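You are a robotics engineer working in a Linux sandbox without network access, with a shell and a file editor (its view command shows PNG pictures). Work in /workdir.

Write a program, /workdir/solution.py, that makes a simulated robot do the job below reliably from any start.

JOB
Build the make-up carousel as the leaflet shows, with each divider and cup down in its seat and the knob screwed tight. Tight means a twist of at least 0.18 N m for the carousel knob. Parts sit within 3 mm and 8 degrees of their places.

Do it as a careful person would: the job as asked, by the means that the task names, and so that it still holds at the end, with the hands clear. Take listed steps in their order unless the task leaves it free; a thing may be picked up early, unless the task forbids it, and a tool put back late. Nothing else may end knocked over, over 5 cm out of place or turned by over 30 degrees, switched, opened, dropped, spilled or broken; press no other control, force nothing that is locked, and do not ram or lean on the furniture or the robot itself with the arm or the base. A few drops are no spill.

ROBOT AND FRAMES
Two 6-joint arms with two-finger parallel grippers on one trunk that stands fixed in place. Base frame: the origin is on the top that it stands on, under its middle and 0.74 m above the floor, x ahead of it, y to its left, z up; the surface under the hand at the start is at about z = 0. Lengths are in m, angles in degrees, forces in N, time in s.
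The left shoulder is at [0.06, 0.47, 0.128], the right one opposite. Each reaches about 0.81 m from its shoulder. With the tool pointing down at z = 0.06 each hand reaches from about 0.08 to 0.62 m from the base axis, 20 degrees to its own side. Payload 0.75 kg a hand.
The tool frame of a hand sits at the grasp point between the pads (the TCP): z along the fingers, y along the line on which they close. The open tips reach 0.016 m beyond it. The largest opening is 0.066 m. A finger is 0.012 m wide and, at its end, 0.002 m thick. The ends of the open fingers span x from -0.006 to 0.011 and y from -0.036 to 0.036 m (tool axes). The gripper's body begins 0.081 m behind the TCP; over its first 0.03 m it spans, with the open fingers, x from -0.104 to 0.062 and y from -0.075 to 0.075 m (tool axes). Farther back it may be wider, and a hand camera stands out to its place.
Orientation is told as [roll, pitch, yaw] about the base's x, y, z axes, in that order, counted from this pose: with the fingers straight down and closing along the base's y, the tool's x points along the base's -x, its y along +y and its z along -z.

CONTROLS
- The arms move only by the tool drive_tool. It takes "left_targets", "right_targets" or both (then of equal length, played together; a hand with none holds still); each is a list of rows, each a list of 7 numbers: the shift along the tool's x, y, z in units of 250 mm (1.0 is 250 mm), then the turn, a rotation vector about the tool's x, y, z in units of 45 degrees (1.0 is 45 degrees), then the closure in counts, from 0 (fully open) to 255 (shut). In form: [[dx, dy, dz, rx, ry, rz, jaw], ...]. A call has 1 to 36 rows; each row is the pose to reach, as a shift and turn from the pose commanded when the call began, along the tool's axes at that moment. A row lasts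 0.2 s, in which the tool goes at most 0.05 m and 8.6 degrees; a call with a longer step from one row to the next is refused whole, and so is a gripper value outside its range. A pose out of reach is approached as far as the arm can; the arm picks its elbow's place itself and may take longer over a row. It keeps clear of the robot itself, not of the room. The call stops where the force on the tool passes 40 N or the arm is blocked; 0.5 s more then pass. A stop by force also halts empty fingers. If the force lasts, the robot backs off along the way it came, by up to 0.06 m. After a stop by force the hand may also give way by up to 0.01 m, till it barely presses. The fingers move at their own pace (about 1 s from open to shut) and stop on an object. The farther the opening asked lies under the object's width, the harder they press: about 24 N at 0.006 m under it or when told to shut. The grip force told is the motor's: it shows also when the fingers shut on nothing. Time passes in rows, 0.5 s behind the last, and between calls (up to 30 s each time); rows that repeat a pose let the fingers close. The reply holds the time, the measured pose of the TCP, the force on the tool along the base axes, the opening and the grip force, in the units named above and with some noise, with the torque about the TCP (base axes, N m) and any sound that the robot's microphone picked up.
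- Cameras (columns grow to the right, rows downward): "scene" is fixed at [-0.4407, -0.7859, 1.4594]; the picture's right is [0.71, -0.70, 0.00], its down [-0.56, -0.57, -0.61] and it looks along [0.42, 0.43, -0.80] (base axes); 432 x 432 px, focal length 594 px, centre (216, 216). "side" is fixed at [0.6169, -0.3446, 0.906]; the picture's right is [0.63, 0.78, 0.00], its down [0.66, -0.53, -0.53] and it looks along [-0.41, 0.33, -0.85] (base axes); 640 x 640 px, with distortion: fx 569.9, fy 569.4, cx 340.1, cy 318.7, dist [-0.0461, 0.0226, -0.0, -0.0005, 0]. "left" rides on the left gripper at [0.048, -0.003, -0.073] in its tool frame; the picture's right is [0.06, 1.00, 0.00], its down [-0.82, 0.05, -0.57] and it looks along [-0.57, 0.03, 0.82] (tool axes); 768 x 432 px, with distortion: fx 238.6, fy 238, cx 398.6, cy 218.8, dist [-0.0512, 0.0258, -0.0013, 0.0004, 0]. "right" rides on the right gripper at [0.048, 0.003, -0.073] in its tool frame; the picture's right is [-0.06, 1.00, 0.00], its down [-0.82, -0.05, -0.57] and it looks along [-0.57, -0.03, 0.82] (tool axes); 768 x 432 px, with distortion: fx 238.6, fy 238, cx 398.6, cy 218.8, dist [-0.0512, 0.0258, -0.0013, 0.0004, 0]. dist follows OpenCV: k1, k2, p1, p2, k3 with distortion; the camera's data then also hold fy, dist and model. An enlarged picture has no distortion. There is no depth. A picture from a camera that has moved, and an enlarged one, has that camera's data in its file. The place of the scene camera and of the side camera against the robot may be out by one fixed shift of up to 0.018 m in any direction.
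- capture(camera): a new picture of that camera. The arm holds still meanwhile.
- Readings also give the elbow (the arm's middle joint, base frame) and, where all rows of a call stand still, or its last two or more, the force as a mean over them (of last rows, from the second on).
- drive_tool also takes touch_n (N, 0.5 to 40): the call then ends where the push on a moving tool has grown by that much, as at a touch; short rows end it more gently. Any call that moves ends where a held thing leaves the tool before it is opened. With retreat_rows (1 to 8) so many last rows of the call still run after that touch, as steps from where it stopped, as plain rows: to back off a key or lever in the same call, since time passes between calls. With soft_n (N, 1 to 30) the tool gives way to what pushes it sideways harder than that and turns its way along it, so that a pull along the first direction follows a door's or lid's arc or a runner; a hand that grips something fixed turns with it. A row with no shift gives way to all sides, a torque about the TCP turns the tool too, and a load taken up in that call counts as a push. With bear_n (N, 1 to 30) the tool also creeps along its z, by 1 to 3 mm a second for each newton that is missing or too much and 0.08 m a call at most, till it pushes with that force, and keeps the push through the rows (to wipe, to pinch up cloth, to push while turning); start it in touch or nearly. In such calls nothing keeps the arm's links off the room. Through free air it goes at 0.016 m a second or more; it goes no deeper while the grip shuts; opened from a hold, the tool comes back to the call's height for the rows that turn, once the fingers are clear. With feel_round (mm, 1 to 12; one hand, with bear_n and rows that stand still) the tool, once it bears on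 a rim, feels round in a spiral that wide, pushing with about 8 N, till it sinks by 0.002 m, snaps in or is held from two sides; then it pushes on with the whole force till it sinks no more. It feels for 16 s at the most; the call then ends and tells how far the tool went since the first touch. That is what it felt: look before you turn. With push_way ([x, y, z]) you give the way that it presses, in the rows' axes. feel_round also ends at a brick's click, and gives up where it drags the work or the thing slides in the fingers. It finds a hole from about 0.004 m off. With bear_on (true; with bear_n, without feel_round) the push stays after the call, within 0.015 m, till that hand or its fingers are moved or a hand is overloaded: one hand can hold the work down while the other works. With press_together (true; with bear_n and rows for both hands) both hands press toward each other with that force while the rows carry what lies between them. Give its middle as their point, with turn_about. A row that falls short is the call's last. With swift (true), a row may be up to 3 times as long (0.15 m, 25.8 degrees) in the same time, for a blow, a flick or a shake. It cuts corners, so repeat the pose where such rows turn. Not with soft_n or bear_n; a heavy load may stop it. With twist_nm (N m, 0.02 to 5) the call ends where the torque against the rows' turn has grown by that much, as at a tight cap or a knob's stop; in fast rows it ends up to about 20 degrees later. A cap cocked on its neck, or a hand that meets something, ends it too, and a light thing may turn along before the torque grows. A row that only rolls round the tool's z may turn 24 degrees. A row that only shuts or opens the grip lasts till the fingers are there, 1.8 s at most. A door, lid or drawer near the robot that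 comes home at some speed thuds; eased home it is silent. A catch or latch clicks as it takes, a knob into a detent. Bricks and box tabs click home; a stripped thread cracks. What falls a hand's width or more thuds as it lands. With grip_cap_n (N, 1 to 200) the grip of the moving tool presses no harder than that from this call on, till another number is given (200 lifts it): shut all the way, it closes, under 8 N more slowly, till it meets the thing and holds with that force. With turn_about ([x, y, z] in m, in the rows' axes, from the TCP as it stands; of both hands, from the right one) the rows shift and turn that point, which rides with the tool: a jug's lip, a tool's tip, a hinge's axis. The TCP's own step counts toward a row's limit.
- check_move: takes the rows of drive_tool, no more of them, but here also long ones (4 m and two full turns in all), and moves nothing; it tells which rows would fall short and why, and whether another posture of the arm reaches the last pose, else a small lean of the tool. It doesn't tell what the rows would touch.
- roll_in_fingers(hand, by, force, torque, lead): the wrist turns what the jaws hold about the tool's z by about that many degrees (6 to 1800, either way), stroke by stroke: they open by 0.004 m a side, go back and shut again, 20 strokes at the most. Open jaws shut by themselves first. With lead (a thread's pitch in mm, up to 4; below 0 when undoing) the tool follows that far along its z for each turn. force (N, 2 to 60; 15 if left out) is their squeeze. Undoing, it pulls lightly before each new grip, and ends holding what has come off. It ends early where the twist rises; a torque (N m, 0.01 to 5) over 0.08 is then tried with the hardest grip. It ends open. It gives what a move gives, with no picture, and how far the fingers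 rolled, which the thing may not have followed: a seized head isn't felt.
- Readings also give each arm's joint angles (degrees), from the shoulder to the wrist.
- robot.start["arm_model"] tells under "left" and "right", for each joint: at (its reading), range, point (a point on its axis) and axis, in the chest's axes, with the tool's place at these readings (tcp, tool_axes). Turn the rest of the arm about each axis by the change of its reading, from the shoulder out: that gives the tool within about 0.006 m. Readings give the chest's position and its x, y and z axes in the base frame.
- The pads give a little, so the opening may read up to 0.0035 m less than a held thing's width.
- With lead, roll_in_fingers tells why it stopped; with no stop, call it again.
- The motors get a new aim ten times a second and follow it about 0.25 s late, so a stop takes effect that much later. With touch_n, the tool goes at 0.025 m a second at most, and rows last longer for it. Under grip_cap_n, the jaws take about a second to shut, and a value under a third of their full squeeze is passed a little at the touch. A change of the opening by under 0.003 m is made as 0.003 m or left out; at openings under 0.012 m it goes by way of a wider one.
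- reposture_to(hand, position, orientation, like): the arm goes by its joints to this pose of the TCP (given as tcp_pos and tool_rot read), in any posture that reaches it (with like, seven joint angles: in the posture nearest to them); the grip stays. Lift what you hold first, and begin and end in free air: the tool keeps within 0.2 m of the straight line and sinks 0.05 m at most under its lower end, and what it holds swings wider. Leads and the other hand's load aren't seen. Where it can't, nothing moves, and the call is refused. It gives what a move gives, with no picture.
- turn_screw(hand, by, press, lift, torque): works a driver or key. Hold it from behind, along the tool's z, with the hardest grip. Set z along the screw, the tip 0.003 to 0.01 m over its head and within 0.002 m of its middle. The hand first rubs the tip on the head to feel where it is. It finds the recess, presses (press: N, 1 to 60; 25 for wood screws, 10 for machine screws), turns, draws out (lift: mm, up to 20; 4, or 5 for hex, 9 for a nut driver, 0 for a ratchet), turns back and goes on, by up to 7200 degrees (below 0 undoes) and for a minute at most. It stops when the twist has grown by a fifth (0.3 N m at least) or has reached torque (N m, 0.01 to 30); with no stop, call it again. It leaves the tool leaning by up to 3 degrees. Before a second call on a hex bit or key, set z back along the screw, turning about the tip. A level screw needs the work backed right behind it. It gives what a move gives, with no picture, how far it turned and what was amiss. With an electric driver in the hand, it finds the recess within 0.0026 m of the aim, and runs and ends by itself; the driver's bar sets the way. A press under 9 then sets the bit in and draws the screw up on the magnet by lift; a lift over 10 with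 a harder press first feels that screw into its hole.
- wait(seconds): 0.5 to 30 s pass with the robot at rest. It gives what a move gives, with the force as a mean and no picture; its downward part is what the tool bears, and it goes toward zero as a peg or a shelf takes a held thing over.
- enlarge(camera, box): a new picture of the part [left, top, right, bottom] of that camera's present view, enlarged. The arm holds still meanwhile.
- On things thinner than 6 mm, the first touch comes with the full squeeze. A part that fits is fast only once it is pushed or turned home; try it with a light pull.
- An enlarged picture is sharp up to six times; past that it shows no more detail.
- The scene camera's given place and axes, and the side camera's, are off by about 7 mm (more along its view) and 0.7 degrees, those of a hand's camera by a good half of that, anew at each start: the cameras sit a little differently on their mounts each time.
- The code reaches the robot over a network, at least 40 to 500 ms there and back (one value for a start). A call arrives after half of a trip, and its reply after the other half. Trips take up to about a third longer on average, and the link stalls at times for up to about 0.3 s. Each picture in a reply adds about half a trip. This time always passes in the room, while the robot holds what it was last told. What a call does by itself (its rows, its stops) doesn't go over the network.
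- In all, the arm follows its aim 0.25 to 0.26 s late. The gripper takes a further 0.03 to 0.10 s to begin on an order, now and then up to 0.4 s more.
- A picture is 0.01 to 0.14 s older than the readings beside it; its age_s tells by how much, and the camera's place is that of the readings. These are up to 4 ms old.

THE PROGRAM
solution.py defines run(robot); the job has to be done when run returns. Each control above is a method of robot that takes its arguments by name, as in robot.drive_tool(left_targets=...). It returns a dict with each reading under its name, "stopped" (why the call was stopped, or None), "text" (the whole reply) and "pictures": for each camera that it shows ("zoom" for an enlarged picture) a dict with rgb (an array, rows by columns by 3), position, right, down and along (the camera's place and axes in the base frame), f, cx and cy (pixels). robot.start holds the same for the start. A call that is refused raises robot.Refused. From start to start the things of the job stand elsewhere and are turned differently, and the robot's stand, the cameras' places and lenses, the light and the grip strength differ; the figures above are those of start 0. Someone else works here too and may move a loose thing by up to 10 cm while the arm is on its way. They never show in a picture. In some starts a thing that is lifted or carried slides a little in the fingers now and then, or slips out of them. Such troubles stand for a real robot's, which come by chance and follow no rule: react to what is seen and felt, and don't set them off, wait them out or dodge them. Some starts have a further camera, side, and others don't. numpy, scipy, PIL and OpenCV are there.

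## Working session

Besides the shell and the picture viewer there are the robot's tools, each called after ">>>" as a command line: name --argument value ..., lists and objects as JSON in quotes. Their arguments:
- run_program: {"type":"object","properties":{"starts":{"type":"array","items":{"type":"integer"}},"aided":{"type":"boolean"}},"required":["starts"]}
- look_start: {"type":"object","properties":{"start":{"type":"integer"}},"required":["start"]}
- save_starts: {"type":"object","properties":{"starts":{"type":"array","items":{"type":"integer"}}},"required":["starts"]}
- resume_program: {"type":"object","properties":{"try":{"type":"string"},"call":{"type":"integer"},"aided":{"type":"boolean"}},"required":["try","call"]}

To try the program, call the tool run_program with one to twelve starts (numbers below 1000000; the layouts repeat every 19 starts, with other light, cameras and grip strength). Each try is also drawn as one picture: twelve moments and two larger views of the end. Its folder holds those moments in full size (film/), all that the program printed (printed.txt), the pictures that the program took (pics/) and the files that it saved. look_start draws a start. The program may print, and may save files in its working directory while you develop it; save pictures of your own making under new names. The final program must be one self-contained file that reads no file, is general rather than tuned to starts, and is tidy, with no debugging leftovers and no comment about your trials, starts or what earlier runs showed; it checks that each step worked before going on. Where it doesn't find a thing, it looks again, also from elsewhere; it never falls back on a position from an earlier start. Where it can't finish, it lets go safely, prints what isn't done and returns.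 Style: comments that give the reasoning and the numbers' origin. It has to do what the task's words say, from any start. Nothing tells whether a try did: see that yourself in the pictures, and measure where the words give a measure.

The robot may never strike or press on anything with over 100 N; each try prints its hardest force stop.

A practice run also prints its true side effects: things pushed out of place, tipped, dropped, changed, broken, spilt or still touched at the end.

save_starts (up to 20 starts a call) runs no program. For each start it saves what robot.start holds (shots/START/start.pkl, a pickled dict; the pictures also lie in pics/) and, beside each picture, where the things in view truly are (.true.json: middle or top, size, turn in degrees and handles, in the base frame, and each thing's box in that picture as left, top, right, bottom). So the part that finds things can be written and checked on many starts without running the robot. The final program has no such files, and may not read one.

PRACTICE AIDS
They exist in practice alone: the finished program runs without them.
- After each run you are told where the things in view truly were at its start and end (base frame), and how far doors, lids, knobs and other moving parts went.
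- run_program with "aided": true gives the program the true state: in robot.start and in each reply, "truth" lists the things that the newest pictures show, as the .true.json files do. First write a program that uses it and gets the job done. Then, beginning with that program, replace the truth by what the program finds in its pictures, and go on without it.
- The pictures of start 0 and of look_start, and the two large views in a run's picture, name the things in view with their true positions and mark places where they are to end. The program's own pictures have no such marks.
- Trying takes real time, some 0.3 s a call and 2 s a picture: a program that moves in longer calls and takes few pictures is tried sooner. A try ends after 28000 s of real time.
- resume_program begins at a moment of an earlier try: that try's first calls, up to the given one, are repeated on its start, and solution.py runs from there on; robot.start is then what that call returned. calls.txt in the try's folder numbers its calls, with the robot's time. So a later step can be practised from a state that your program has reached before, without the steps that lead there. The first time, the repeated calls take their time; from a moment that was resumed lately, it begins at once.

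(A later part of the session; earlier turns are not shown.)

>>> run_program --starts '[119,120,121,122,123,124,125,126,127,128,129,130]' --aided true

```text
start 119: the program ran to its end; ended at 2478 s after 1488 calls; force stops 0; side effects: none; picture: runs/050_start119/film.png
truly, at the start (base frame, m): carousel foot middle [0.322, 0.08, 0.026], turned -90.0 degrees; glide ring middle [0.217, 0.195, 0.011], turned 85.0 degrees; turntable tray middle [0.392, 0.309, 0.079], turned -92.0 degrees; carousel divider middle [0.242, 0.425, 0.035], turned -2.0 degrees; carousel divider middle [0.24, 0.375, 0.035], turned -2.0 degrees; carousel divider middle [0.238, 0.326, 0.035], turned -2.0 degrees; carousel divider middle [0.236, 0.276, 0.035], turned -2.0 degrees; carousel sleeve middle [0.29, 0.001, 0.017], turned 80.0 degrees; cup tray middle [0.408, -0.207, 0.016], turned -90.0 degrees; brush cup middle [0.319, -0.08, 0.029], turned -19.0 degrees; brush cup middle [0.235, -0.133, 0.029], turned -79.0 degrees; brush cup middle [0.23, -0.189, 0.029], turned -90.0 degrees; brush cup middle [0.082, -0.29, 0.023], turned -127.0 degrees; carousel sleeve middle [0.289, -0.157, 0.023], turned -76.0 degrees; ring dish middle [0.423, -0.051, 0.014], turned -48.0 degrees; carousel knob middle [0.454, 0.082, 0.016], turned 98.0 degrees
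truly, at the end (base frame, m): carousel foot middle [0.322, 0.08, 0.026], turned -90.0 degrees; glide ring middle [0.322, 0.079, 0.021], turned 103.0 degrees; turntable tray middle [0.322, 0.08, 0.098], turned -88.0 degrees; carousel divider middle [0.273, 0.078, 0.057], turned 2.0 degrees; carousel divider middle [0.372, 0.082, 0.057], turned -178.0 degrees; carousel divider middle [0.324, 0.03, 0.057], turned 92.0 degrees; carousel divider middle [0.321, 0.128, 0.057], turned -88.0 degrees; carousel sleeve middle [0.322, 0.079, 0.072], turned -89.0 degrees; cup tray middle [0.322, 0.079, 0.099], turned -89.0 degrees; brush cup middle [0.288, 0.044, 0.115], turned -20.0 degrees; brush cup middle [0.358, 0.045, 0.115], turned -61.0 degrees; brush cup middle [0.285, 0.114, 0.115], turned -59.0 degrees; brush cup middle [0.356, 0.115, 0.115], turned 116.0 degrees; carousel sleeve middle [0.322, 0.079, 0.126], turned -89.0 degrees; ring dish middle [0.322, 0.08, 0.151], turned -89.0 degrees; carousel knob middle [0.322, 0.08, 0.174], turned 64.0 degrees

start 120: the program ran to its end; ended at 2513 s after 1469 calls; force stops 0; side effects: none; picture: runs/050_start120/film.png
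truly, at the start (base frame, m): carousel foot middle [0.315, -0.017, 0.026], turned -92.0 degrees; glide ring middle [0.282, 0.094, 0.011], turned 179.0 degrees; turntable tray middle [0.397, 0.215, 0.079], turned -90.0 degrees; carousel divider middle [0.242, 0.325, 0.035], turned 0.0 degrees; carousel divider middle [0.242, 0.275, 0.035], turned 0.0 degrees; carousel divider middle [0.242, 0.225, 0.035], turned 0.0 degrees; carousel divider middle [0.242, 0.175, 0.035], turned 0.0 degrees; carousel sleeve middle [0.333, -0.185, 0.023], turned 89.0 degrees; cup tray middle [0.408, -0.307, 0.016], turned -90.0 degrees; brush cup middle [0.205, -0.137, 0.029], turned 35.0 degrees; brush cup middle [0.23, -0.221, 0.029], turned -90.0 degrees; brush cup middle [0.281, -0.281, 0.029], turned -17.0 degrees; brush cup middle [0.153, -0.281, 0.023], turned -21.0 degrees; carousel sleeve middle [0.224, -0.316, 0.023], turned 84.0 degrees; ring dish middle [0.44, -0.024, 0.008], turned -48.0 degrees; carousel knob middle [0.44, -0.094, 0.014], turned 38.0 degrees
truly, at the end (base frame, m): carousel foot middle [0.314, -0.018, 0.026], turned -92.0 degrees; glide ring middle [0.315, -0.017, 0.021], turned 160.0 degrees; turntable tray middle [0.314, -0.017, 0.098], turned -93.0 degrees; carousel divider middle [0.317, 0.032, 0.057], turned 87.0 degrees; carousel divider middle [0.266, -0.015, 0.057], turned -3.0 degrees; carousel divider middle [0.364, -0.02, 0.057], turned 178.0 degrees; carousel divider middle [0.311, -0.068, 0.057], turned 87.0 degrees; carousel sleeve middle [0.314, -0.017, 0.072], turned 176.0 degrees; cup tray middle [0.314, -0.018, 0.099], turned -3.0 degrees; brush cup middle [0.347, -0.055, 0.115], turned 47.0 degrees; brush cup middle [0.278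, -0.051, 0.115], turned -91.0 degrees; brush cup middle [0.352, 0.015, 0.115], turned -2.0 degrees; brush cup middle [0.282, 0.019, 0.115], turned 23.0 degrees; carousel sleeve middle [0.314, -0.017, 0.126], turned 86.0 degrees; ring dish middle [0.314, -0.017, 0.151], turned -94.0 degrees; carousel knob middle [0.314, -0.017, 0.174], turned -91.0 degrees

start 121: the program ran to its end; ended at 2927 s after 1629 calls; force stops 0; side effects: none; picture: runs/050_start121/film.png
truly, at the start (base frame, m): carousel foot middle [0.324, -0.019, 0.026], turned -87.0 degrees; glide ring middle [0.242, 0.115, 0.011], turned -90.0 degrees; turntable tray middle [0.385, 0.161, 0.079], turned 93.0 degrees; carousel divider middle [0.242, 0.325, 0.035], turned 0.0 degrees; carousel divider middle [0.242, 0.275, 0.035], turned 0.0 degrees; carousel divider middle [0.242, 0.225, 0.035], turned 0.0 degrees; carousel divider middle [0.242, 0.175, 0.035], turned 0.0 degrees; carousel sleeve middle [0.274, -0.122, 0.023], turned 147.0 degrees; cup tray middle [0.408, -0.307, 0.016], turned -90.0 degrees; brush cup middle [0.208, -0.145, 0.029], turned -80.0 degrees; brush cup middle [0.297, -0.309, 0.029], turned -14.0 degrees; brush cup middle [0.23, -0.289, 0.029], turned -90.0 degrees; brush cup middle [0.144, -0.307, 0.023], turned -71.0 degrees; carousel sleeve middle [0.302, -0.225, 0.023], turned -90.0 degrees; ring dish middle [0.452, -0.165, 0.014], turned -90.0 degrees; carousel knob middle [0.477, -0.011, 0.016], turned 156.0 degrees
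truly, at the end (base frame, m): carousel foot middle [0.323, -0.02, 0.026], turned -87.0 degrees; glide ring middle [0.322, -0.02, 0.021], turned -132.0 degrees; turntable tray middle [0.322, -0.02, 0.098], turned 89.0 degrees; carousel divider middle [0.323, 0.028, 0.057], turned -90.0 degrees; carousel divider middle [0.273, -0.02, 0.057], turned -1.0 degrees; carousel divider middle [0.322, -0.069, 0.057], turned 89.0 degrees; carousel divider middle [0.373, -0.021, 0.057], turned 179.0 degrees; carousel sleeve middle [0.322, -0.02, 0.072], turned 178.0 degrees; cup tray middle [0.322, -0.02, 0.099], turned -92.0 degrees; brush cup middle [0.286, -0.054, 0.115], turned -142.0 degrees; brush cup middle [0.357, -0.057, 0.115], turned -74.0 degrees; brush cup middle [0.288, 0.016, 0.115], turned -163.0 degrees; brush cup middle [0.359, 0.014, 0.115], turned 168.0 degrees; carousel sleeve middle [0.322, -0.02, 0.126], turned -92.0 degrees; ring dish middle [0.322, -0.02, 0.151], turned 177.0 degrees; carousel knob middle [0.322, -0.02, 0.174], turned 29.0 degrees

start 122: the program ran to its end; ended at 2355 s after 1345 calls; force stops 0; side effects: none; picture: runs/050_start122/film.png
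truly, at the start (base frame, m): carousel foot middle [0.258, 0.036, 0.026], turned 103.0 degrees; glide ring middle [0.192, 0.165, 0.011], turned -90.0 degrees; turntable tray middle [0.331, 0.314, 0.079], turned 85.0 degrees; carousel divider middle [0.192, 0.375, 0.035], turned 0.0 degrees; carousel divider middle [0.192, 0.325, 0.035], turned 0.0 degrees; carousel divider middle [0.192, 0.275, 0.035], turned 0.0 degrees; carousel divider middle [0.192, 0.225, 0.035], turned 0.0 degrees; carousel sleeve middle [0.129, -0.168, 0.02], turned 130.0 degrees; cup tray middle [0.358, -0.257, 0.016], turned -90.0 degrees; brush cup middle [0.152, -0.098, 0.029], turned 110.0 degrees; brush cup middle [0.18, -0.171, 0.029], turned -90.0 degrees; brush cup middle [0.18, -0.239, 0.029], turned -90.0 degrees; brush cup middle [0.124, -0.334, 0.026], turned -105.0 degrees; carousel sleeve middle [0.227, -0.264, 0.023], turned -142.0 degrees; ring dish middle [0.397, -0.054, 0.012], turned -7.0 degrees; carousel knob middle [0.387, -0.125, 0.022], turned -168.0 degrees
truly, at the end (base frame, m): carousel foot middle [0.258, 0.038, 0.026], turned 103.0 degrees; glide ring middle [0.258, 0.038, 0.021], turned -50.0 degrees; turntable tray middle [0.258, 0.038, 0.098], turned 94.0 degrees; carousel divider middle [0.255, 0.087, 0.057], turned 94.0 degrees; carousel divider middle [0.308, 0.041, 0.057], turned 4.0 degrees; carousel divider middle [0.261, -0.011, 0.057], turned 94.0 degrees; carousel divider middle [0.209, 0.035, 0.057], turned 4.0 degrees; carousel sleeve middle [0.258, 0.038, 0.126], turned 93.0 degrees; cup tray middle [0.258, 0.038, 0.099], turned -87.0 degrees; brush cup middle [0.221, 0.072, 0.115], turned 124.0 degrees; brush cup middle [0.224, 0.001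, 0.115], turned -103.0 degrees; brush cup middle [0.292, 0.076, 0.115], turned -101.0 degrees; brush cup middle [0.295, 0.005, 0.115], turned 124.0 degrees; carousel sleeve middle [0.258, 0.038, 0.072], turned -87.0 degrees; ring dish middle [0.258, 0.038, 0.151], turned 3.0 degrees; carousel knob middle [0.258, 0.038, 0.174], turned 121.0 degrees

start 123: the program ran to its end; ended at 2700 s after 1655 calls; force stops 0; side effects: none; picture: runs/050_start123/film.png
truly, at the start (base frame, m): carousel foot middle [0.322, 0.03, 0.026], turned -90.0 degrees; glide ring middle [0.255, 0.142, 0.011], turned -98.0 degrees; turntable tray middle [0.377, 0.267, 0.079], turned -87.0 degrees; carousel divider middle [0.217, 0.369, 0.035], turned 3.0 degrees; carousel divider middle [0.219, 0.319, 0.035], turned 3.0 degrees; carousel divider middle [0.222, 0.269, 0.035], turned 3.0 degrees; carousel divider middle [0.225, 0.219, 0.035], turned 3.0 degrees; carousel sleeve middle [0.156, -0.186, 0.011], turned 85.0 degrees; cup tray middle [0.408, -0.257, 0.016], turned -90.0 degrees; brush cup middle [0.195, -0.074, 0.029], turned -46.0 degrees; brush cup middle [0.236, -0.176, 0.029], turned -128.0 degrees; brush cup middle [0.302, -0.253, 0.029], turned -95.0 degrees; brush cup middle [0.183, -0.347, 0.026], turned 49.0 degrees; carousel sleeve middle [0.326, -0.157, 0.023], turned -6.0 degrees; ring dish middle [0.445, 0.01, 0.008], turned 77.0 degrees; carousel knob middle [0.483, -0.087, 0.022], turned -2.0 degrees
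truly, at the end (base frame, m): carousel foot middle [0.323, 0.03, 0.026], turned -90.0 degrees; glide ring middle [0.323, 0.029, 0.021], turned 161.0 degrees; turntable tray middle [0.322, 0.03, 0.098], turned -90.0 degrees; carousel divider middle [0.323, 0.079, 0.057], turned -91.0 degrees; carousel divider middle [0.372, 0.03, 0.057], turned 179.0 degrees; carousel divider middle [0.273, 0.03, 0.057], turned 0.0 degrees; carousel divider middle [0.322, -0.02, 0.057], turned 90.0 degrees; carousel sleeve middle [0.322, 0.03, 0.072], turned 180.0 degrees; cup tray middle [0.323, 0.03, 0.099], turned -90.0 degrees; brush cup middle [0.358, 0.065, 0.115], turned -66.0 degrees; brush cup middle [0.357, -0.006, 0.115], turned -100.0 degrees; brush cup middle [0.287, -0.006, 0.115], turned -79.0 degrees; brush cup middle [0.287, 0.065, 0.115], turned -159.0 degrees; carousel sleeve middle [0.322, 0.03, 0.126], turned -1.0 degrees; ring dish middle [0.322, 0.03, 0.151], turned 89.0 degrees; carousel knob middle [0.322, 0.03, 0.174], turned -109.0 degrees

start 124: the program ran to its end; ended at 2723 s after 1445 calls; force stops 0; side effects: none; picture: runs/050_start124/film.png
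truly, at the start (base frame, m): carousel foot middle [0.323, -0.013, 0.026], turned -90.0 degrees; glide ring middle [0.35, 0.299, 0.011], turned -29.0 degrees; turntable tray middle [0.397, 0.168, 0.079], turned 97.0 degrees; carousel divider middle [0.222, 0.322, 0.035], turned 2.0 degrees; carousel divider middle [0.224, 0.272, 0.035], turned 2.0 degrees; carousel divider middle [0.226, 0.222, 0.035], turned 2.0 degrees; carousel divider middle [0.228, 0.172, 0.035], turned 2.0 degrees; carousel sleeve middle [0.201, -0.198, 0.023], turned -162.0 degrees; cup tray middle [0.408, -0.307, 0.016], turned -90.0 degrees; brush cup middle [0.248, -0.147, 0.029], turned -94.0 degrees; brush cup middle [0.291, -0.31, 0.029], turned 10.0 degrees; brush cup middle [0.23, -0.289, 0.029], turned -90.0 degrees; brush cup middle [0.154, -0.333, 0.023], turned -16.0 degrees; carousel sleeve middle [0.305, -0.248, 0.023], turned 56.0 degrees; ring dish middle [0.396, -0.141, 0.014], turned 6.0 degrees; carousel knob middle [0.454, 0.001, 0.016], turned 162.0 degrees
truly, at the end (base frame, m): carousel foot middle [0.321, -0.016, 0.026], turned -90.0 degrees; glide ring middle [0.322, -0.016, 0.021], turned -64.0 degrees; turntable tray middle [0.321, -0.016, 0.098], turned 180.0 degrees; carousel divider middle [0.321, 0.035, 0.057], turned -91.0 degrees; carousel divider middle [0.271, -0.015, 0.057], turned 0.0 degrees; carousel divider middle [0.321, -0.066, 0.057], turned 89.0 degrees; carousel divider middle [0.371, -0.016, 0.057], turned 180.0 degrees; carousel sleeve middle [0.321, -0.016, 0.072], turned -91.0 degrees; cup tray middle [0.321, -0.015, 0.099], turned 90.0 degrees; brush cup middle [0.357, -0.05, 0.115], turned -67.0 degrees; brush cup middle [0.356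, 0.02, 0.115], turned 40.0 degrees; brush cup middle [0.286, -0.051, 0.115], turned -76.0 degrees; brush cup middle [0.286, 0.02, 0.115], turned 105.0 degrees; carousel sleeve middle [0.321, -0.015, 0.126], turned 90.0 degrees; ring dish middle [0.321, -0.015, 0.151], turned 89.0 degrees; carousel knob middle [0.321, -0.016, 0.174], turned 22.0 degrees

start 125: the program ran to its end; ended at 2642 s after 1427 calls; force stops 0; side effects: none; picture: runs/050_start125/film.png
truly, at the start (base frame, m): carousel foot middle [0.226, 0.046, 0.026], turned 89.0 degrees; glide ring middle [0.16, 0.171, 0.011], turned -61.0 degrees; turntable tray middle [0.361, 0.243, 0.079], turned -90.0 degrees; carousel divider middle [0.191, 0.377, 0.035], turned 1.0 degrees; carousel divider middle [0.192, 0.327, 0.035], turned 1.0 degrees; carousel divider middle [0.193, 0.277, 0.035], turned 1.0 degrees; carousel divider middle [0.194, 0.227, 0.035], turned 1.0 degrees; carousel sleeve middle [0.293, -0.067, 0.023], turned -102.0 degrees; cup tray middle [0.353, -0.247, 0.016], turned -87.0 degrees; brush cup middle [0.145, -0.093, 0.029], turned -142.0 degrees; brush cup middle [0.171, -0.169, 0.029], turned -87.0 degrees; brush cup middle [0.174, -0.236, 0.029], turned -87.0 degrees; brush cup middle [0.123, -0.34, 0.026], turned 24.0 degrees; carousel sleeve middle [0.242, -0.213, 0.023], turned 97.0 degrees; ring dish middle [0.4, 0.049, 0.008], turned 6.0 degrees; carousel knob middle [0.365, -0.07, 0.022], turned 50.0 degrees
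truly, at the end (base frame, m): carousel foot middle [0.226, 0.047, 0.026], turned 89.0 degrees; glide ring middle [0.227, 0.047, 0.021], turned 164.0 degrees; turntable tray middle [0.227, 0.047, 0.098], turned -68.0 degrees; carousel divider middle [0.208, 0.094, 0.057], turned 112.0 degrees; carousel divider middle [0.272, 0.065, 0.057], turned 22.0 degrees; carousel divider middle [0.18, 0.029, 0.057], turned 22.0 degrees; carousel divider middle [0.244, 0.003, 0.057], turned 112.0 degrees; carousel sleeve middle [0.227, 0.047, 0.072], turned 23.0 degrees; cup tray middle [0.227, 0.047, 0.099], turned -67.0 degrees; brush cup middle [0.246, 0.093, 0.115], turned -142.0 degrees; brush cup middle [0.273, 0.029, 0.115], turned -53.0 degrees; brush cup middle [0.208, 0.001, 0.115], turned -57.0 degrees; brush cup middle [0.181, 0.066, 0.115], turned -55.0 degrees; carousel sleeve middle [0.227, 0.047, 0.126], turned 111.0 degrees; ring dish middle [0.227, 0.047, 0.151], turned 23.0 degrees; carousel knob middle [0.227, 0.047, 0.174], turned -32.0 degrees

start 126: the program ran to its end; ended at 2711 s after 1467 calls; force stops 0; side effects: none; picture: runs/050_start126/film.png
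truly, at the start (base frame, m): carousel foot middle [0.335, 0.076, 0.026], turned -74.0 degrees; glide ring middle [0.199, 0.18, 0.01], turned 95.0 degrees; turntable tray middle [0.397, 0.319, 0.079], turned -88.0 degrees; carousel divider middle [0.239, 0.425, 0.035], turned 2.0 degrees; carousel divider middle [0.24, 0.375, 0.035], turned 2.0 degrees; carousel divider middle [0.242, 0.325, 0.035], turned 2.0 degrees; carousel divider middle [0.243, 0.275, 0.035], turned 2.0 degrees; carousel sleeve middle [0.317, -0.087, 0.023], turned -111.0 degrees; cup tray middle [0.408, -0.207, 0.016], turned -90.0 degrees; brush cup middle [0.2, -0.007, 0.026], turned -178.0 degrees; brush cup middle [0.23, -0.132, 0.029], turned -179.0 degrees; brush cup middle [0.252, -0.186, 0.029], turned 28.0 degrees; brush cup middle [0.1, -0.295, 0.023], turned 44.0 degrees; carousel sleeve middle [0.302, -0.125, 0.023], turned -90.0 degrees; ring dish middle [0.458, -0.077, 0.014], turned -126.0 degrees; carousel knob middle [0.459, 0.046, 0.016], turned -56.0 degrees
truly, at the end (base frame, m): carousel foot middle [0.336, 0.076, 0.026], turned -74.0 degrees; glide ring middle [0.336, 0.076, 0.021], turned -136.0 degrees; turntable tray middle [0.336, 0.077, 0.098], turned -90.0 degrees; carousel divider middle [0.286, 0.077, 0.057], turned 0.0 degrees; carousel divider middle [0.335, 0.027, 0.057], turned 89.0 degrees; carousel divider middle [0.386, 0.076, 0.057], turned 180.0 degrees; carousel divider middle [0.336, 0.126, 0.057], turned -90.0 degrees; carousel sleeve middle [0.336, 0.076, 0.072], turned 90.0 degrees; cup tray middle [0.336, 0.076, 0.099], turned 1.0 degrees; brush cup middle [0.372, 0.042, 0.115], turned 169.0 degrees; brush cup middle [0.3, 0.111, 0.115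], turned -164.0 degrees; brush cup middle [0.302, 0.041, 0.115], turned 25.0 degrees; brush cup middle [0.37, 0.113, 0.115], turned 165.0 degrees; carousel sleeve middle [0.336, 0.076, 0.126], turned -90.0 degrees; ring dish middle [0.335, 0.076, 0.151], turned -1.0 degrees; carousel knob middle [0.336, 0.077, 0.174], turned -48.0 degrees

start 127: the program ran to its end; ended at 3321 s after 1683 calls; force stops 0; side effects: none; picture: runs/050_start127/film.png
truly, at the start (base frame, m): carousel foot middle [0.376, -0.027, 0.026], turned 0.0 degrees; glide ring middle [0.194, 0.094, 0.011], turned -13.0 degrees; turntable tray middle [0.397, 0.215, 0.079], turned -90.0 degrees; carousel divider middle [0.242, 0.325, 0.035], turned 0.0 degrees; carousel divider middle [0.242, 0.275, 0.035], turned 0.0 degrees; carousel divider middle [0.242, 0.225, 0.035], turned 0.0 degrees; carousel divider middle [0.242, 0.175, 0.035], turned 0.0 degrees; carousel sleeve middle [0.276, -0.149, 0.023], turned 54.0 degrees; cup tray middle [0.408, -0.307, 0.016], turned -90.0 degrees; brush cup middle [0.185, -0.108, 0.026], turned 177.0 degrees; brush cup middle [0.23, -0.221, 0.029], turned -90.0 degrees; brush cup middle [0.262, -0.298, 0.029], turned 86.0 degrees; brush cup middle [0.146, -0.303, 0.023], turned -45.0 degrees; carousel sleeve middle [0.294, -0.201, 0.023], turned -171.0 degrees; ring dish middle [0.438, -0.14, 0.014], turned -1.0 degrees; carousel knob middle [0.362, -0.135, 0.022], turned 147.0 degrees
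truly, at the end (base frame, m): carousel foot middle [0.378, -0.035, 0.026], turned -4.0 degrees; glide ring middle [0.378, -0.035, 0.021], turned 24.0 degrees; turntable tray middle [0.379, -0.035, 0.098], turned 180.0 degrees; carousel divider middle [0.379, 0.016, 0.057], turned -90.0 degrees; carousel divider middle [0.328, -0.035, 0.057], turned 0.0 degrees; carousel divider middle [0.429, -0.036, 0.057], turned 180.0 degrees; carousel divider middle [0.378, -0.084, 0.057], turned 90.0 degrees; carousel sleeve middle [0.379, -0.035, 0.072], turned 89.0 degrees; cup tray middle [0.379, -0.035, 0.099], turned 178.0 degrees; brush cup middle [0.343, -0.069, 0.115], turned 57.0 degrees; brush cup middle [0.413, -0.072, 0.115], turned 165.0 degrees; brush cup middle [0.345, 0.001, 0.115], turned -5.0 degrees; brush cup middle [0.416, -0.001, 0.115], turned -90.0 degrees; carousel sleeve middle [0.379, -0.035, 0.126], turned 178.0 degrees; ring dish middle [0.379, -0.035, 0.151], turned 178.0 degrees; carousel knob middle [0.379, -0.035, 0.174], turned 51.0 degrees

start 128: the program ran to its end; ended at 2737 s after 1473 calls; force stops 0; side effects: none; picture: runs/050_start128/film.png
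truly, at the start (base frame, m): carousel foot middle [0.307, -0.032, 0.026], turned -89.0 degrees; glide ring middle [0.364, 0.295, 0.011], turned -37.0 degrees; turntable tray middle [0.383, 0.16, 0.079], turned 177.0 degrees; carousel divider middle [0.242, 0.325, 0.035], turned 0.0 degrees; carousel divider middle [0.242, 0.275, 0.035], turned 0.0 degrees; carousel divider middle [0.242, 0.225, 0.035], turned 0.0 degrees; carousel divider middle [0.242, 0.175, 0.035], turned 0.0 degrees; carousel sleeve middle [0.302, -0.155, 0.023], turned -90.0 degrees; cup tray middle [0.408, -0.307, 0.016], turned -90.0 degrees; brush cup middle [0.23, -0.153, 0.029], turned -90.0 degrees; brush cup middle [0.23, -0.221, 0.029], turned -90.0 degrees; brush cup middle [0.219, -0.276, 0.029], turned 103.0 degrees; brush cup middle [0.149, -0.347, 0.023], turned -114.0 degrees; carousel sleeve middle [0.27, -0.273, 0.023], turned -32.0 degrees; ring dish middle [0.452, 0.01, 0.008], turned 10.0 degrees; carousel knob middle [0.476, -0.079, 0.016], turned 134.0 degrees
truly, at the end (base frame, m): carousel foot middle [0.306, -0.032, 0.026], turned -89.0 degrees; glide ring middle [0.306, -0.031, 0.021], turned -106.0 degrees; turntable tray middle [0.306, -0.031, 0.098], turned 165.0 degrees; carousel divider middle [0.258, -0.018, 0.057], turned -15.0 degrees; carousel divider middle [0.292, -0.079, 0.057], turned 75.0 degrees; carousel divider middle [0.353, -0.044, 0.057], turned 165.0 degrees; carousel divider middle [0.318, 0.016, 0.057], turned -106.0 degrees; carousel sleeve middle [0.306, -0.031, 0.072], turned -15.0 degrees; cup tray middle [0.306, -0.031, 0.099], turned 74.0 degrees; brush cup middle [0.349, -0.007, 0.115], turned -121.0 degrees; brush cup middle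 [0.33, -0.074, 0.115], turned -89.0 degrees; brush cup middle [0.263, -0.056, 0.115], turned 85.0 degrees; brush cup middle [0.281, 0.013, 0.115], turned 141.0 degrees; carousel sleeve middle [0.306, -0.031, 0.126], turned -106.0 degrees; ring dish middle [0.306, -0.031, 0.151], turned -18.0 degrees; carousel knob middle [0.306, -0.031, 0.174], turned 133.0 degrees

start 129: the program ran to its end; ended at 2659 s after 1362 calls; force stops 0; side effects: none; picture: runs/050_start129/film.png
truly, at the start (base frame, m): carousel foot middle [0.32, 0.068, 0.026], turned -90.0 degrees; glide ring middle [0.224, 0.187, 0.011], turned 0.0 degrees; turntable tray middle [0.406, 0.28, 0.079], turned -85.0 degrees; carousel divider middle [0.237, 0.421, 0.035], turned 1.0 degrees; carousel divider middle [0.238, 0.371, 0.035], turned 1.0 degrees; carousel divider middle [0.238, 0.321, 0.035], turned 1.0 degrees; carousel divider middle [0.239, 0.271, 0.035], turned 1.0 degrees; carousel sleeve middle [0.275, -0.043, 0.023], turned 66.0 degrees; cup tray middle [0.408, -0.207, 0.016], turned -90.0 degrees; brush cup middle [0.194, -0.063, 0.029], turned 93.0 degrees; brush cup middle [0.23, -0.121, 0.029], turned -90.0 degrees; brush cup middle [0.253, -0.184, 0.029], turned -111.0 degrees; brush cup middle [0.2, -0.188, 0.029], turned -66.0 degrees; carousel sleeve middle [0.305, -0.104, 0.023], turned -154.0 degrees; ring dish middle [0.448, -0.021, 0.014], turned 71.0 degrees; carousel knob middle [0.422, 0.123, 0.016], turned -12.0 degrees
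truly, at the end (base frame, m): carousel foot middle [0.321, 0.068, 0.026], turned -90.0 degrees; glide ring middle [0.321, 0.068, 0.021], turned 34.0 degrees; turntable tray middle [0.32, 0.069, 0.098], turned -85.0 degrees; carousel divider middle [0.27, 0.064, 0.057], turned 5.0 degrees; carousel divider middle [0.37, 0.073, 0.057], turned -176.0 degrees; carousel divider middle [0.324, 0.019, 0.057], turned 95.0 degrees; carousel divider middle [0.316, 0.118, 0.057], turned -85.0 degrees; carousel sleeve middle [0.321, 0.068, 0.126], turned 94.0 degrees; cup tray middle [0.321, 0.068, 0.099], turned 94.0 degrees; brush cup middle [0.359, 0.036, 0.115], turned 112.0 degrees; brush cup middle [0.283, 0.101, 0.115], turned -72.0 degrees; brush cup middle [0.353, 0.107, 0.115], turned -121.0 degrees; brush cup middle [0.289, 0.031, 0.115], turned -60.0 degrees; carousel sleeve middle [0.321, 0.069, 0.072], turned -86.0 degrees; ring dish middle [0.321, 0.068, 0.151], turned 94.0 degrees; carousel knob middle [0.32, 0.069, 0.174], turned 36.0 degrees

start 130: the program ran to its end; ended at 2719 s after 1395 calls; force stops 0; side effects: none; picture: runs/050_start130/film.png
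truly, at the start (base frame, m): carousel foot middle [0.294, -0.012, 0.026], turned -88.0 degrees; glide ring middle [0.198, 0.108, 0.011], turned -85.0 degrees; turntable tray middle [0.393, 0.213, 0.079], turned -91.0 degrees; carousel divider middle [0.239, 0.324, 0.035], turned -1.0 degrees; carousel divider middle [0.239, 0.274, 0.035], turned -1.0 degrees; carousel divider middle [0.238, 0.224, 0.035], turned -1.0 degrees; carousel divider middle [0.238, 0.174, 0.035], turned -1.0 degrees; carousel sleeve middle [0.334, -0.141, 0.023], turned -118.0 degrees; cup tray middle [0.408, -0.307, 0.016], turned -90.0 degrees; brush cup middle [0.181, -0.149, 0.027], turned -79.0 degrees; brush cup middle [0.281, -0.202, 0.029], turned 13.0 degrees; brush cup middle [0.23, -0.289, 0.029], turned -90.0 degrees; brush cup middle [0.181, -0.37, 0.027], turned 97.0 degrees; carousel sleeve middle [0.283, -0.309, 0.023], turned -65.0 degrees; ring dish middle [0.459, -0.182, 0.014], turned -37.0 degrees; carousel knob middle [0.423, -0.06, 0.016], turned -142.0 degrees
truly, at the end (base frame, m): carousel foot middle [0.293, -0.015, 0.026], turned -88.0 degrees; glide ring middle [0.293, -0.015, 0.021], turned -78.0 degrees; turntable tray middle [0.293, -0.016, 0.098], turned -93.0 degrees; carousel divider middle [0.244, -0.013, 0.057], turned -3.0 degrees; carousel divider middle [0.29, -0.065, 0.057], turned 87.0 degrees; carousel divider middle [0.342, -0.018, 0.057], turned 177.0 degrees; carousel divider middle [0.296, 0.033, 0.057], turned -93.0 degrees; carousel sleeve middle [0.293, -0.016, 0.072], turned -3.0 degrees; cup tray middle [0.293, -0.016, 0.099], turned -93.0 degrees; brush cup middle [0.327, -0.053, 0.115], turned -175.0 degrees; brush cup middle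 [0.256, -0.049, 0.115], turned 12.0 degrees; brush cup middle [0.331, 0.017, 0.115], turned -78.0 degrees; brush cup middle [0.261, 0.022, 0.115], turned 18.0 degrees; carousel sleeve middle [0.293, -0.016, 0.126], turned -4.0 degrees; ring dish middle [0.293, -0.016, 0.151], turned 86.0 degrees; carousel knob middle [0.293, -0.016, 0.174], turned 114.0 degrees
```

```bash
cd /workdir; for s in $(seq 119 130); do d=runs/050_start$s; echo "### $s printed: $(cat $d/printed.txt)"; grep "!!\|Trace" $d/dev.log | cut -c1-120; awk '/== leaning call/{f=1} f' $d/dev.log | grep "^==\|SURPR" | cut -c1-110 | awk '/LEAN/{printf "   %s:%s/%s", $4, $(NF-4), $NF; next} {printf "\n%s", $0} END{print ""}'; done
```

```text
### 119 printed: 

== leaning call 1464   -89:0.3/[0]   1:0.3/[0]   91:0.0/[0]   -179:0.1/[0]
== built call 1486
### 120 printed: 

== leaning call 1445   178:0.3/[0]   -92:0.3/[0]   -2:0.2/[0]   88:0.5/[0]
== built call 1467
### 121 printed: 
!! TROUBLE the sleeve has been moved
!! TROUBLE the knob has been moved

== leaning call 1470   -93:5.8/[6]   -3:3.7/[6]   87:0.1/[0]   177:0.1/[0]
== pinch call 1492
== pinched right 1512
== leaning call 1514   -93:0.3/[0]   -3:4.0/[6]   87:1.2/[0]   177:0.1/[0]
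== pinch call 1536
== pinched None 1536
== spin knob -87 call 1536
== leaning call 1562   -180:0.3/[0]   -90:6.3/[6]   0:0.3/[0]   90:0.5/[0]
== pinch call 1583
== pinched right 1603
== leaning call 1605   179:0.2/[0]   -91:0.4/[0]   -1:0.3/[0]   89:0.2/[0]
== built call 1627
### 122 printed: 

== leaning call 1321   4:0.4/[0]   94:0.2/[0]   -176:0.1/[0]   -86:0.3/[0]
== built call 1343
### 123 printed: 
!! TROUBLE the sleeve does not go in
!! TROUBLE the sleeve does not go in
!! TROUBLE the cup tray has been moved
!! TROUBLE the sleeve has been moved

== leaning call 1631   -0:0.6/[0]   90:0.1/[0]   180:0.2/[0]   -90:0.4/[0]
== built call 1653
### 124 printed: 

== leaning call 1377   89:0.3/[0]   179:0.1/[0]   -91:6.0/[6]   -1:0.3/[0]
== pinch call 1399
== pinched right 1419
== leaning call 1421   89:0.3/[0]   179:0.1/[0]   -91:0.2/[0]   -1:0.5/[0]
== built call 1443
### 125 printed: 

== leaning call 1400   -158:0.4/[0]   -68:0.2/[0]   22:0.4/[0]   112:0.2/[0]
== built call 1424
### 126 printed: 

== leaning call 1443   -90:0.6/[0]   0:0.5/[0]   90:0.1/[0]   -180:0.1/[0]
== built call 1465
### 127 printed: 
!! TROUBLE the knob does not get tight

== leaning call 1519   -3:4.2/[6]   87:2.2/[3]   177:0.2/[0]   -93:6.3/[6]
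== pinch call 1541
== pinched right 1561
== leaning call 1563
   SURPRISE divider   -3:6.4/[6]   87:3.0/[3]   177:0.2/[0]   -93:2.0/[0]
== pinch call 1585
== pinched None 1585
== spin knob -87 call 1585
== leaning call 1616
   SURPRISE divider   -90:6.3/[6]   -0:1.0/[0]   90:0.2/[0]   180:0.2/[0]
== pinch call 1637
== pinched right 1657
== leaning call 1659   -91:0.3/[0]   -1:0.5/[0]   89:0.1/[0]   179:0.3/[0]
== built call 1681
### 128 printed: 

== leaning call 1448
   SURPRISE turntable
   SURPRISE turntable   -16:0.6/[0]   74:0.2/[0]   164:0.3/[0]   -106:0.1/[0]
== built call 1471
### 129 printed: 

== leaning call 1338   -175:0.4/[0]   -85:0.1/[0]   5:0.3/[0]   95:0.2/[0]
== built call 1360
### 130 printed: 

== leaning call 1371   -3:0.6/[0]   87:0.3/[0]   177:0.1/[0]   -93:0.2/[0]
== built call 1393
```

```bash
cd /workdir && grep -h "== LEAN az -\?[0-9] \|== LEAN az -\?[12][0-9] " runs/050_start*/dev.log | cut -c1-100; echo; awk '/== fasten call/{f=1} /== leaning/{f=0} f' runs/050_start127/dev.log | grep "^==\|!!\|STOPPED\|SURPR\|NOTE" | cut -c1-200; grep "knob\|ring dish" runs/050_start127/truth.txt | awk '$1>1300' | tail -70 | paste - - 
```

```text
== LEAN az 1 [-0.39  0.19 -0.05] 0.3 sd 1.0 true [0]
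== LEAN az -2 [-0.22  0.02  0.41] 0.2 sd 1.0 true [0]
== LEAN az -3 [-0.04  1.44  0.53] 3.7 sd 1.1 true [6]
== LEAN az -3 [-0.06  1.61  0.45] 4.0 sd 1.1 true [6]
== LEAN az 0 [ 0.37 -0.06  0.07] 0.3 sd 1.1 true [0]
== LEAN az -1 [0.44 0.13 0.03] 0.3 sd 1.2 true [0]
== LEAN az 4 [0.42 0.   0.65] 0.4 sd 1.1 true [0]
== LEAN az -0 [-0.22  0.33  0.11] 0.6 sd 1.0 true [0]
== LEAN az -1 [-0.01 -0.21 -0.12] 0.3 sd 1.1 true [0]
== LEAN az -1 [ 0.   -0.33 -0.04] 0.5 sd 1.1 true [0]
== LEAN az 22 [-1.03 -0.15 -0.09] 0.4 sd 0.8 true [0]
== LEAN az 0 [-0.34 -0.17  0.01] 0.5 sd 1.0 true [0]
== LEAN az -3 [-0.97  1.56  0.15] 4.2 sd 1.2 true [6]
== LEAN az -3 [-1.1  2.7  0.1] 6.4 sd 1.1 true [6]
== LEAN az -0 [0.2  0.43 0.46] 1.0 sd 1.0 true [0]
== LEAN az -1 [0.19 0.14 0.46] 0.5 sd 1.1 true [0]
== LEAN az -16 [-0.76  0.03 -0.06] 0.6 sd 1.1 true [0]
== LEAN az 5 [ 0.07 -0.31  0.29] 0.3 sd 1.0 true [0]
== LEAN az -3 [-0.59  0.3  -0.18] 0.6 sd 1.1 true [0]

== fasten call 1278
== pinch call 1278
== pinched left 1298
== stroke 1334 False 0.1 q [ 53.  56.  16.   4. 109. 146.] [-0.23  0.19 -0.53]
== stroke 1353 False 0.1 q [ 53.  55.  15.   4. 108. 147.] [-0.32  0.18 -1.06]
== stroke 1365 False 0.1 q [ 53.  56.  15.   4. 109. 147.] [-0.29  0.23 -1.8 ]
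== stroke 1374 False 0.1 q [ 53.  56.  15.   4. 110. 147.] [-0.28  0.17 -2.54]
== stroke 1388 False 0.1 q [ 53.  56.  15.   3. 110. 147.] [-0.26  0.21 -3.34]
== stroke 1403 False 0.1 q [ 53.  57.  14.   3. 110. 147.] [-0.26  0.03 -4.01]
   STOPPED 1410 stopped in row 25 (right hand): the torque grew by the amount asked; the commanded pose is now the measured one
   NOTE 1410 {'stopped in row 25 (right hand)': 'the torque grew by the amount asked; the commanded pose is now the measured one'}
== stroke 1411 True 0.1 q [ 53.  57.  14.   4. 110. 103.] [-0.23  0.05 -4.89]
   SURPRISE dish
== stroke 1421 False 0.28 q [ 52.  57.  15.   3. 110.  31.] [-0.07 -0.3  -6.26]
== stroke 1431 False 0.28 q [ 52.  57.  15.   4. 110.  31.] [ 0.06 -0.42 -6.53]
== stroke 1437 False 0.24 q [ 52.  57.  14.   3. 110.  31.] [ 0.19 -0.22 -6.42]
== stroke 1447 False 0.2 q [ 52.  56.  15.   4. 110.  31.] [ 0.19  0.16 -6.18]
!! TROUBLE the knob does not get tight
== fasten call 1455
== pinch call 1455
== pinched left 1475
   SURPRISE dish
   STOPPED 1503 stopped in row 9 (right hand): the torque grew by the amount asked; the commanded pose is now the measured one
   NOTE 1503 {'stopped in row 9 (right hand)': 'the torque grew by the amount asked; the commanded pose is now the measured one'}
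== stroke 1504 True 0.1 q [  52.   56.   18.    4.  108. -118.] [ 0.21  0.24 -6.38]
   STOPPED 1509 stopped in row 26 (right hand): the torque grew by the amount asked; the commanded pose is now the measured one
   NOTE 1509 {'stopped in row 26 (right hand)': 'the torque grew by the amount asked; the commanded pose is now the measured one'}
== stroke 1510 True 0.28 q [ 52.  56.  18.   4. 109.  22.] [ 0.21  0.28 -6.31]
1372 carousel knob [376, -29, 177] tilt 0 yaw -142.0	1373 carousel knob [376, -29, 177] tilt 1 yaw 77.0
1374 carousel knob [375, -29, 177] tilt 1 yaw 77.0	1386 carousel knob [375, -28, 177] tilt 1 yaw -78.0
1387 ring dish [374, -31, 153] tilt 2 yaw -87.0	1387 carousel knob [373, -31, 179] tilt 2 yaw 140.0
1388 ring dish [376, -30, 151] tilt 1 yaw -88.0	1388 carousel knob [376, -30, 176] tilt 1 yaw 140.0
1389 carousel knob [375, -30, 176] tilt 1 yaw 139.0	1390 ring dish [375, -30, 151] tilt 1 yaw -88.0
1392 carousel knob [375, -30, 177] tilt 1 yaw 139.0	1400 carousel knob [375, -29, 176] tilt 1 yaw 140.0
1401 ring dish [377, -30, 151] tilt 0 yaw -88.0	1401 carousel knob [377, -29, 176] tilt 0 yaw -16.0
1402 ring dish [376, -31, 151] tilt 1 yaw -88.0	1402 carousel knob [376, -31, 176] tilt 1 yaw -159.0
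1403 carousel knob [376, -30, 176] tilt 1 yaw -159.0	1405 carousel knob [375, -30, 176] tilt 1 yaw -159.0
1409 ring dish [375, -27, 155] tilt 3 yaw -89.0	1409 carousel knob [374, -27, 179] tilt 3 yaw 46.0
1410 ring dish [373, -29, 157] tilt 4 yaw -91.0	1410 carousel knob [373, -28, 181] tilt 4 yaw -54.0
1411 ring dish [381, -34, 151] tilt 1 yaw -90.0	1411 carousel knob [381, -34, 175] tilt 1 yaw -53.0
1412 ring dish [381, -33, 151] tilt 2 yaw -90.0	1412 carousel knob [381, -34, 175] tilt 1 yaw -52.0
1414 ring dish [381, -34, 151] tilt 2 yaw -90.0	1420 ring dish [380, -33, 151] tilt 1 yaw -90.0
1420 carousel knob [380, -33, 175] tilt 1 yaw -82.0	1422 carousel knob [380, -34, 175] tilt 1 yaw -82.0
1424 ring dish [380, -34, 151] tilt 1 yaw -90.0	1430 carousel knob [380, -34, 175] tilt 1 yaw -112.0
1432 ring dish [379, -34, 151] tilt 1 yaw -90.0	1432 carousel knob [380, -34, 175] tilt 0 yaw -112.0
1434 carousel knob [379, -34, 175] tilt 0 yaw -112.0	1435 ring dish [379, -35, 151] tilt 1 yaw -90.0
1435 carousel knob [379, -36, 175] tilt 1 yaw -112.0	1436 ring dish [378, -32, 152] tilt 1 yaw -90.0
1436 carousel knob [379, -32, 175] tilt 1 yaw -141.0	1437 carousel knob [381, -33, 175] tilt 1 yaw -141.0
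1438 carousel knob [380, -33, 175] tilt 1 yaw -141.0	1442 ring dish [379, -33, 151] tilt 1 yaw -90.0
1444 carousel knob [380, -34, 175] tilt 1 yaw -141.0	1445 ring dish [379, -34, 152] tilt 1 yaw -90.0
1446 carousel knob [381, -34, 175] tilt 1 yaw -171.0	1447 carousel knob [380, -34, 175] tilt 1 yaw -171.0
1450 ring dish [378, -34, 151] tilt 0 yaw -90.0	1450 carousel knob [378, -34, 174] tilt 0 yaw -171.0
1475 ring dish [378, -34, 151] tilt 0 yaw -91.0	1502 carousel knob [378, -34, 175] tilt 0 yaw -171.0
1503 ring dish [378, -34, 151] tilt 0 yaw -92.0	1503 carousel knob [378, -34, 174] tilt 0 yaw 157.0
1504 ring dish [378, -35, 151] tilt 0 yaw -92.0	1504 carousel knob [378, -35, 174] tilt 0 yaw 157.0
1508 carousel knob [378, -35, 175] tilt 0 yaw 157.0	1509 ring dish [378, -35, 152] tilt 0 yaw -94.0
1509 carousel knob [378, -35, 175] tilt 0 yaw 139.0	1510 ring dish [378, -34, 151] tilt 0 yaw -93.0
1510 carousel knob [378, -35, 174] tilt 0 yaw 140.0	1514 ring dish [378, -34, 151] tilt 0 yaw -94.0
1514 carousel knob [378, -35, 174] tilt 0 yaw 139.0	1515 carousel knob [379, -35, 174] tilt 0 yaw 139.0
1609 ring dish [379, -35, 151] tilt 0 yaw -94.0	1609 carousel knob [380, -35, 174] tilt 0 yaw 139.0
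1610 ring dish [379, -36, 151] tilt 0 yaw -175.0	1610 carousel knob [379, -36, 175] tilt 0 yaw 58.0
1611 ring dish [379, -36, 151] tilt 0 yaw 178.0	1611 carousel knob [378, -37, 174] tilt 0 yaw 51.0
1612 ring dish [379, -35, 151] tilt 0 yaw 178.0	1612 carousel knob [379, -35, 174] tilt 0 yaw 51.0
```

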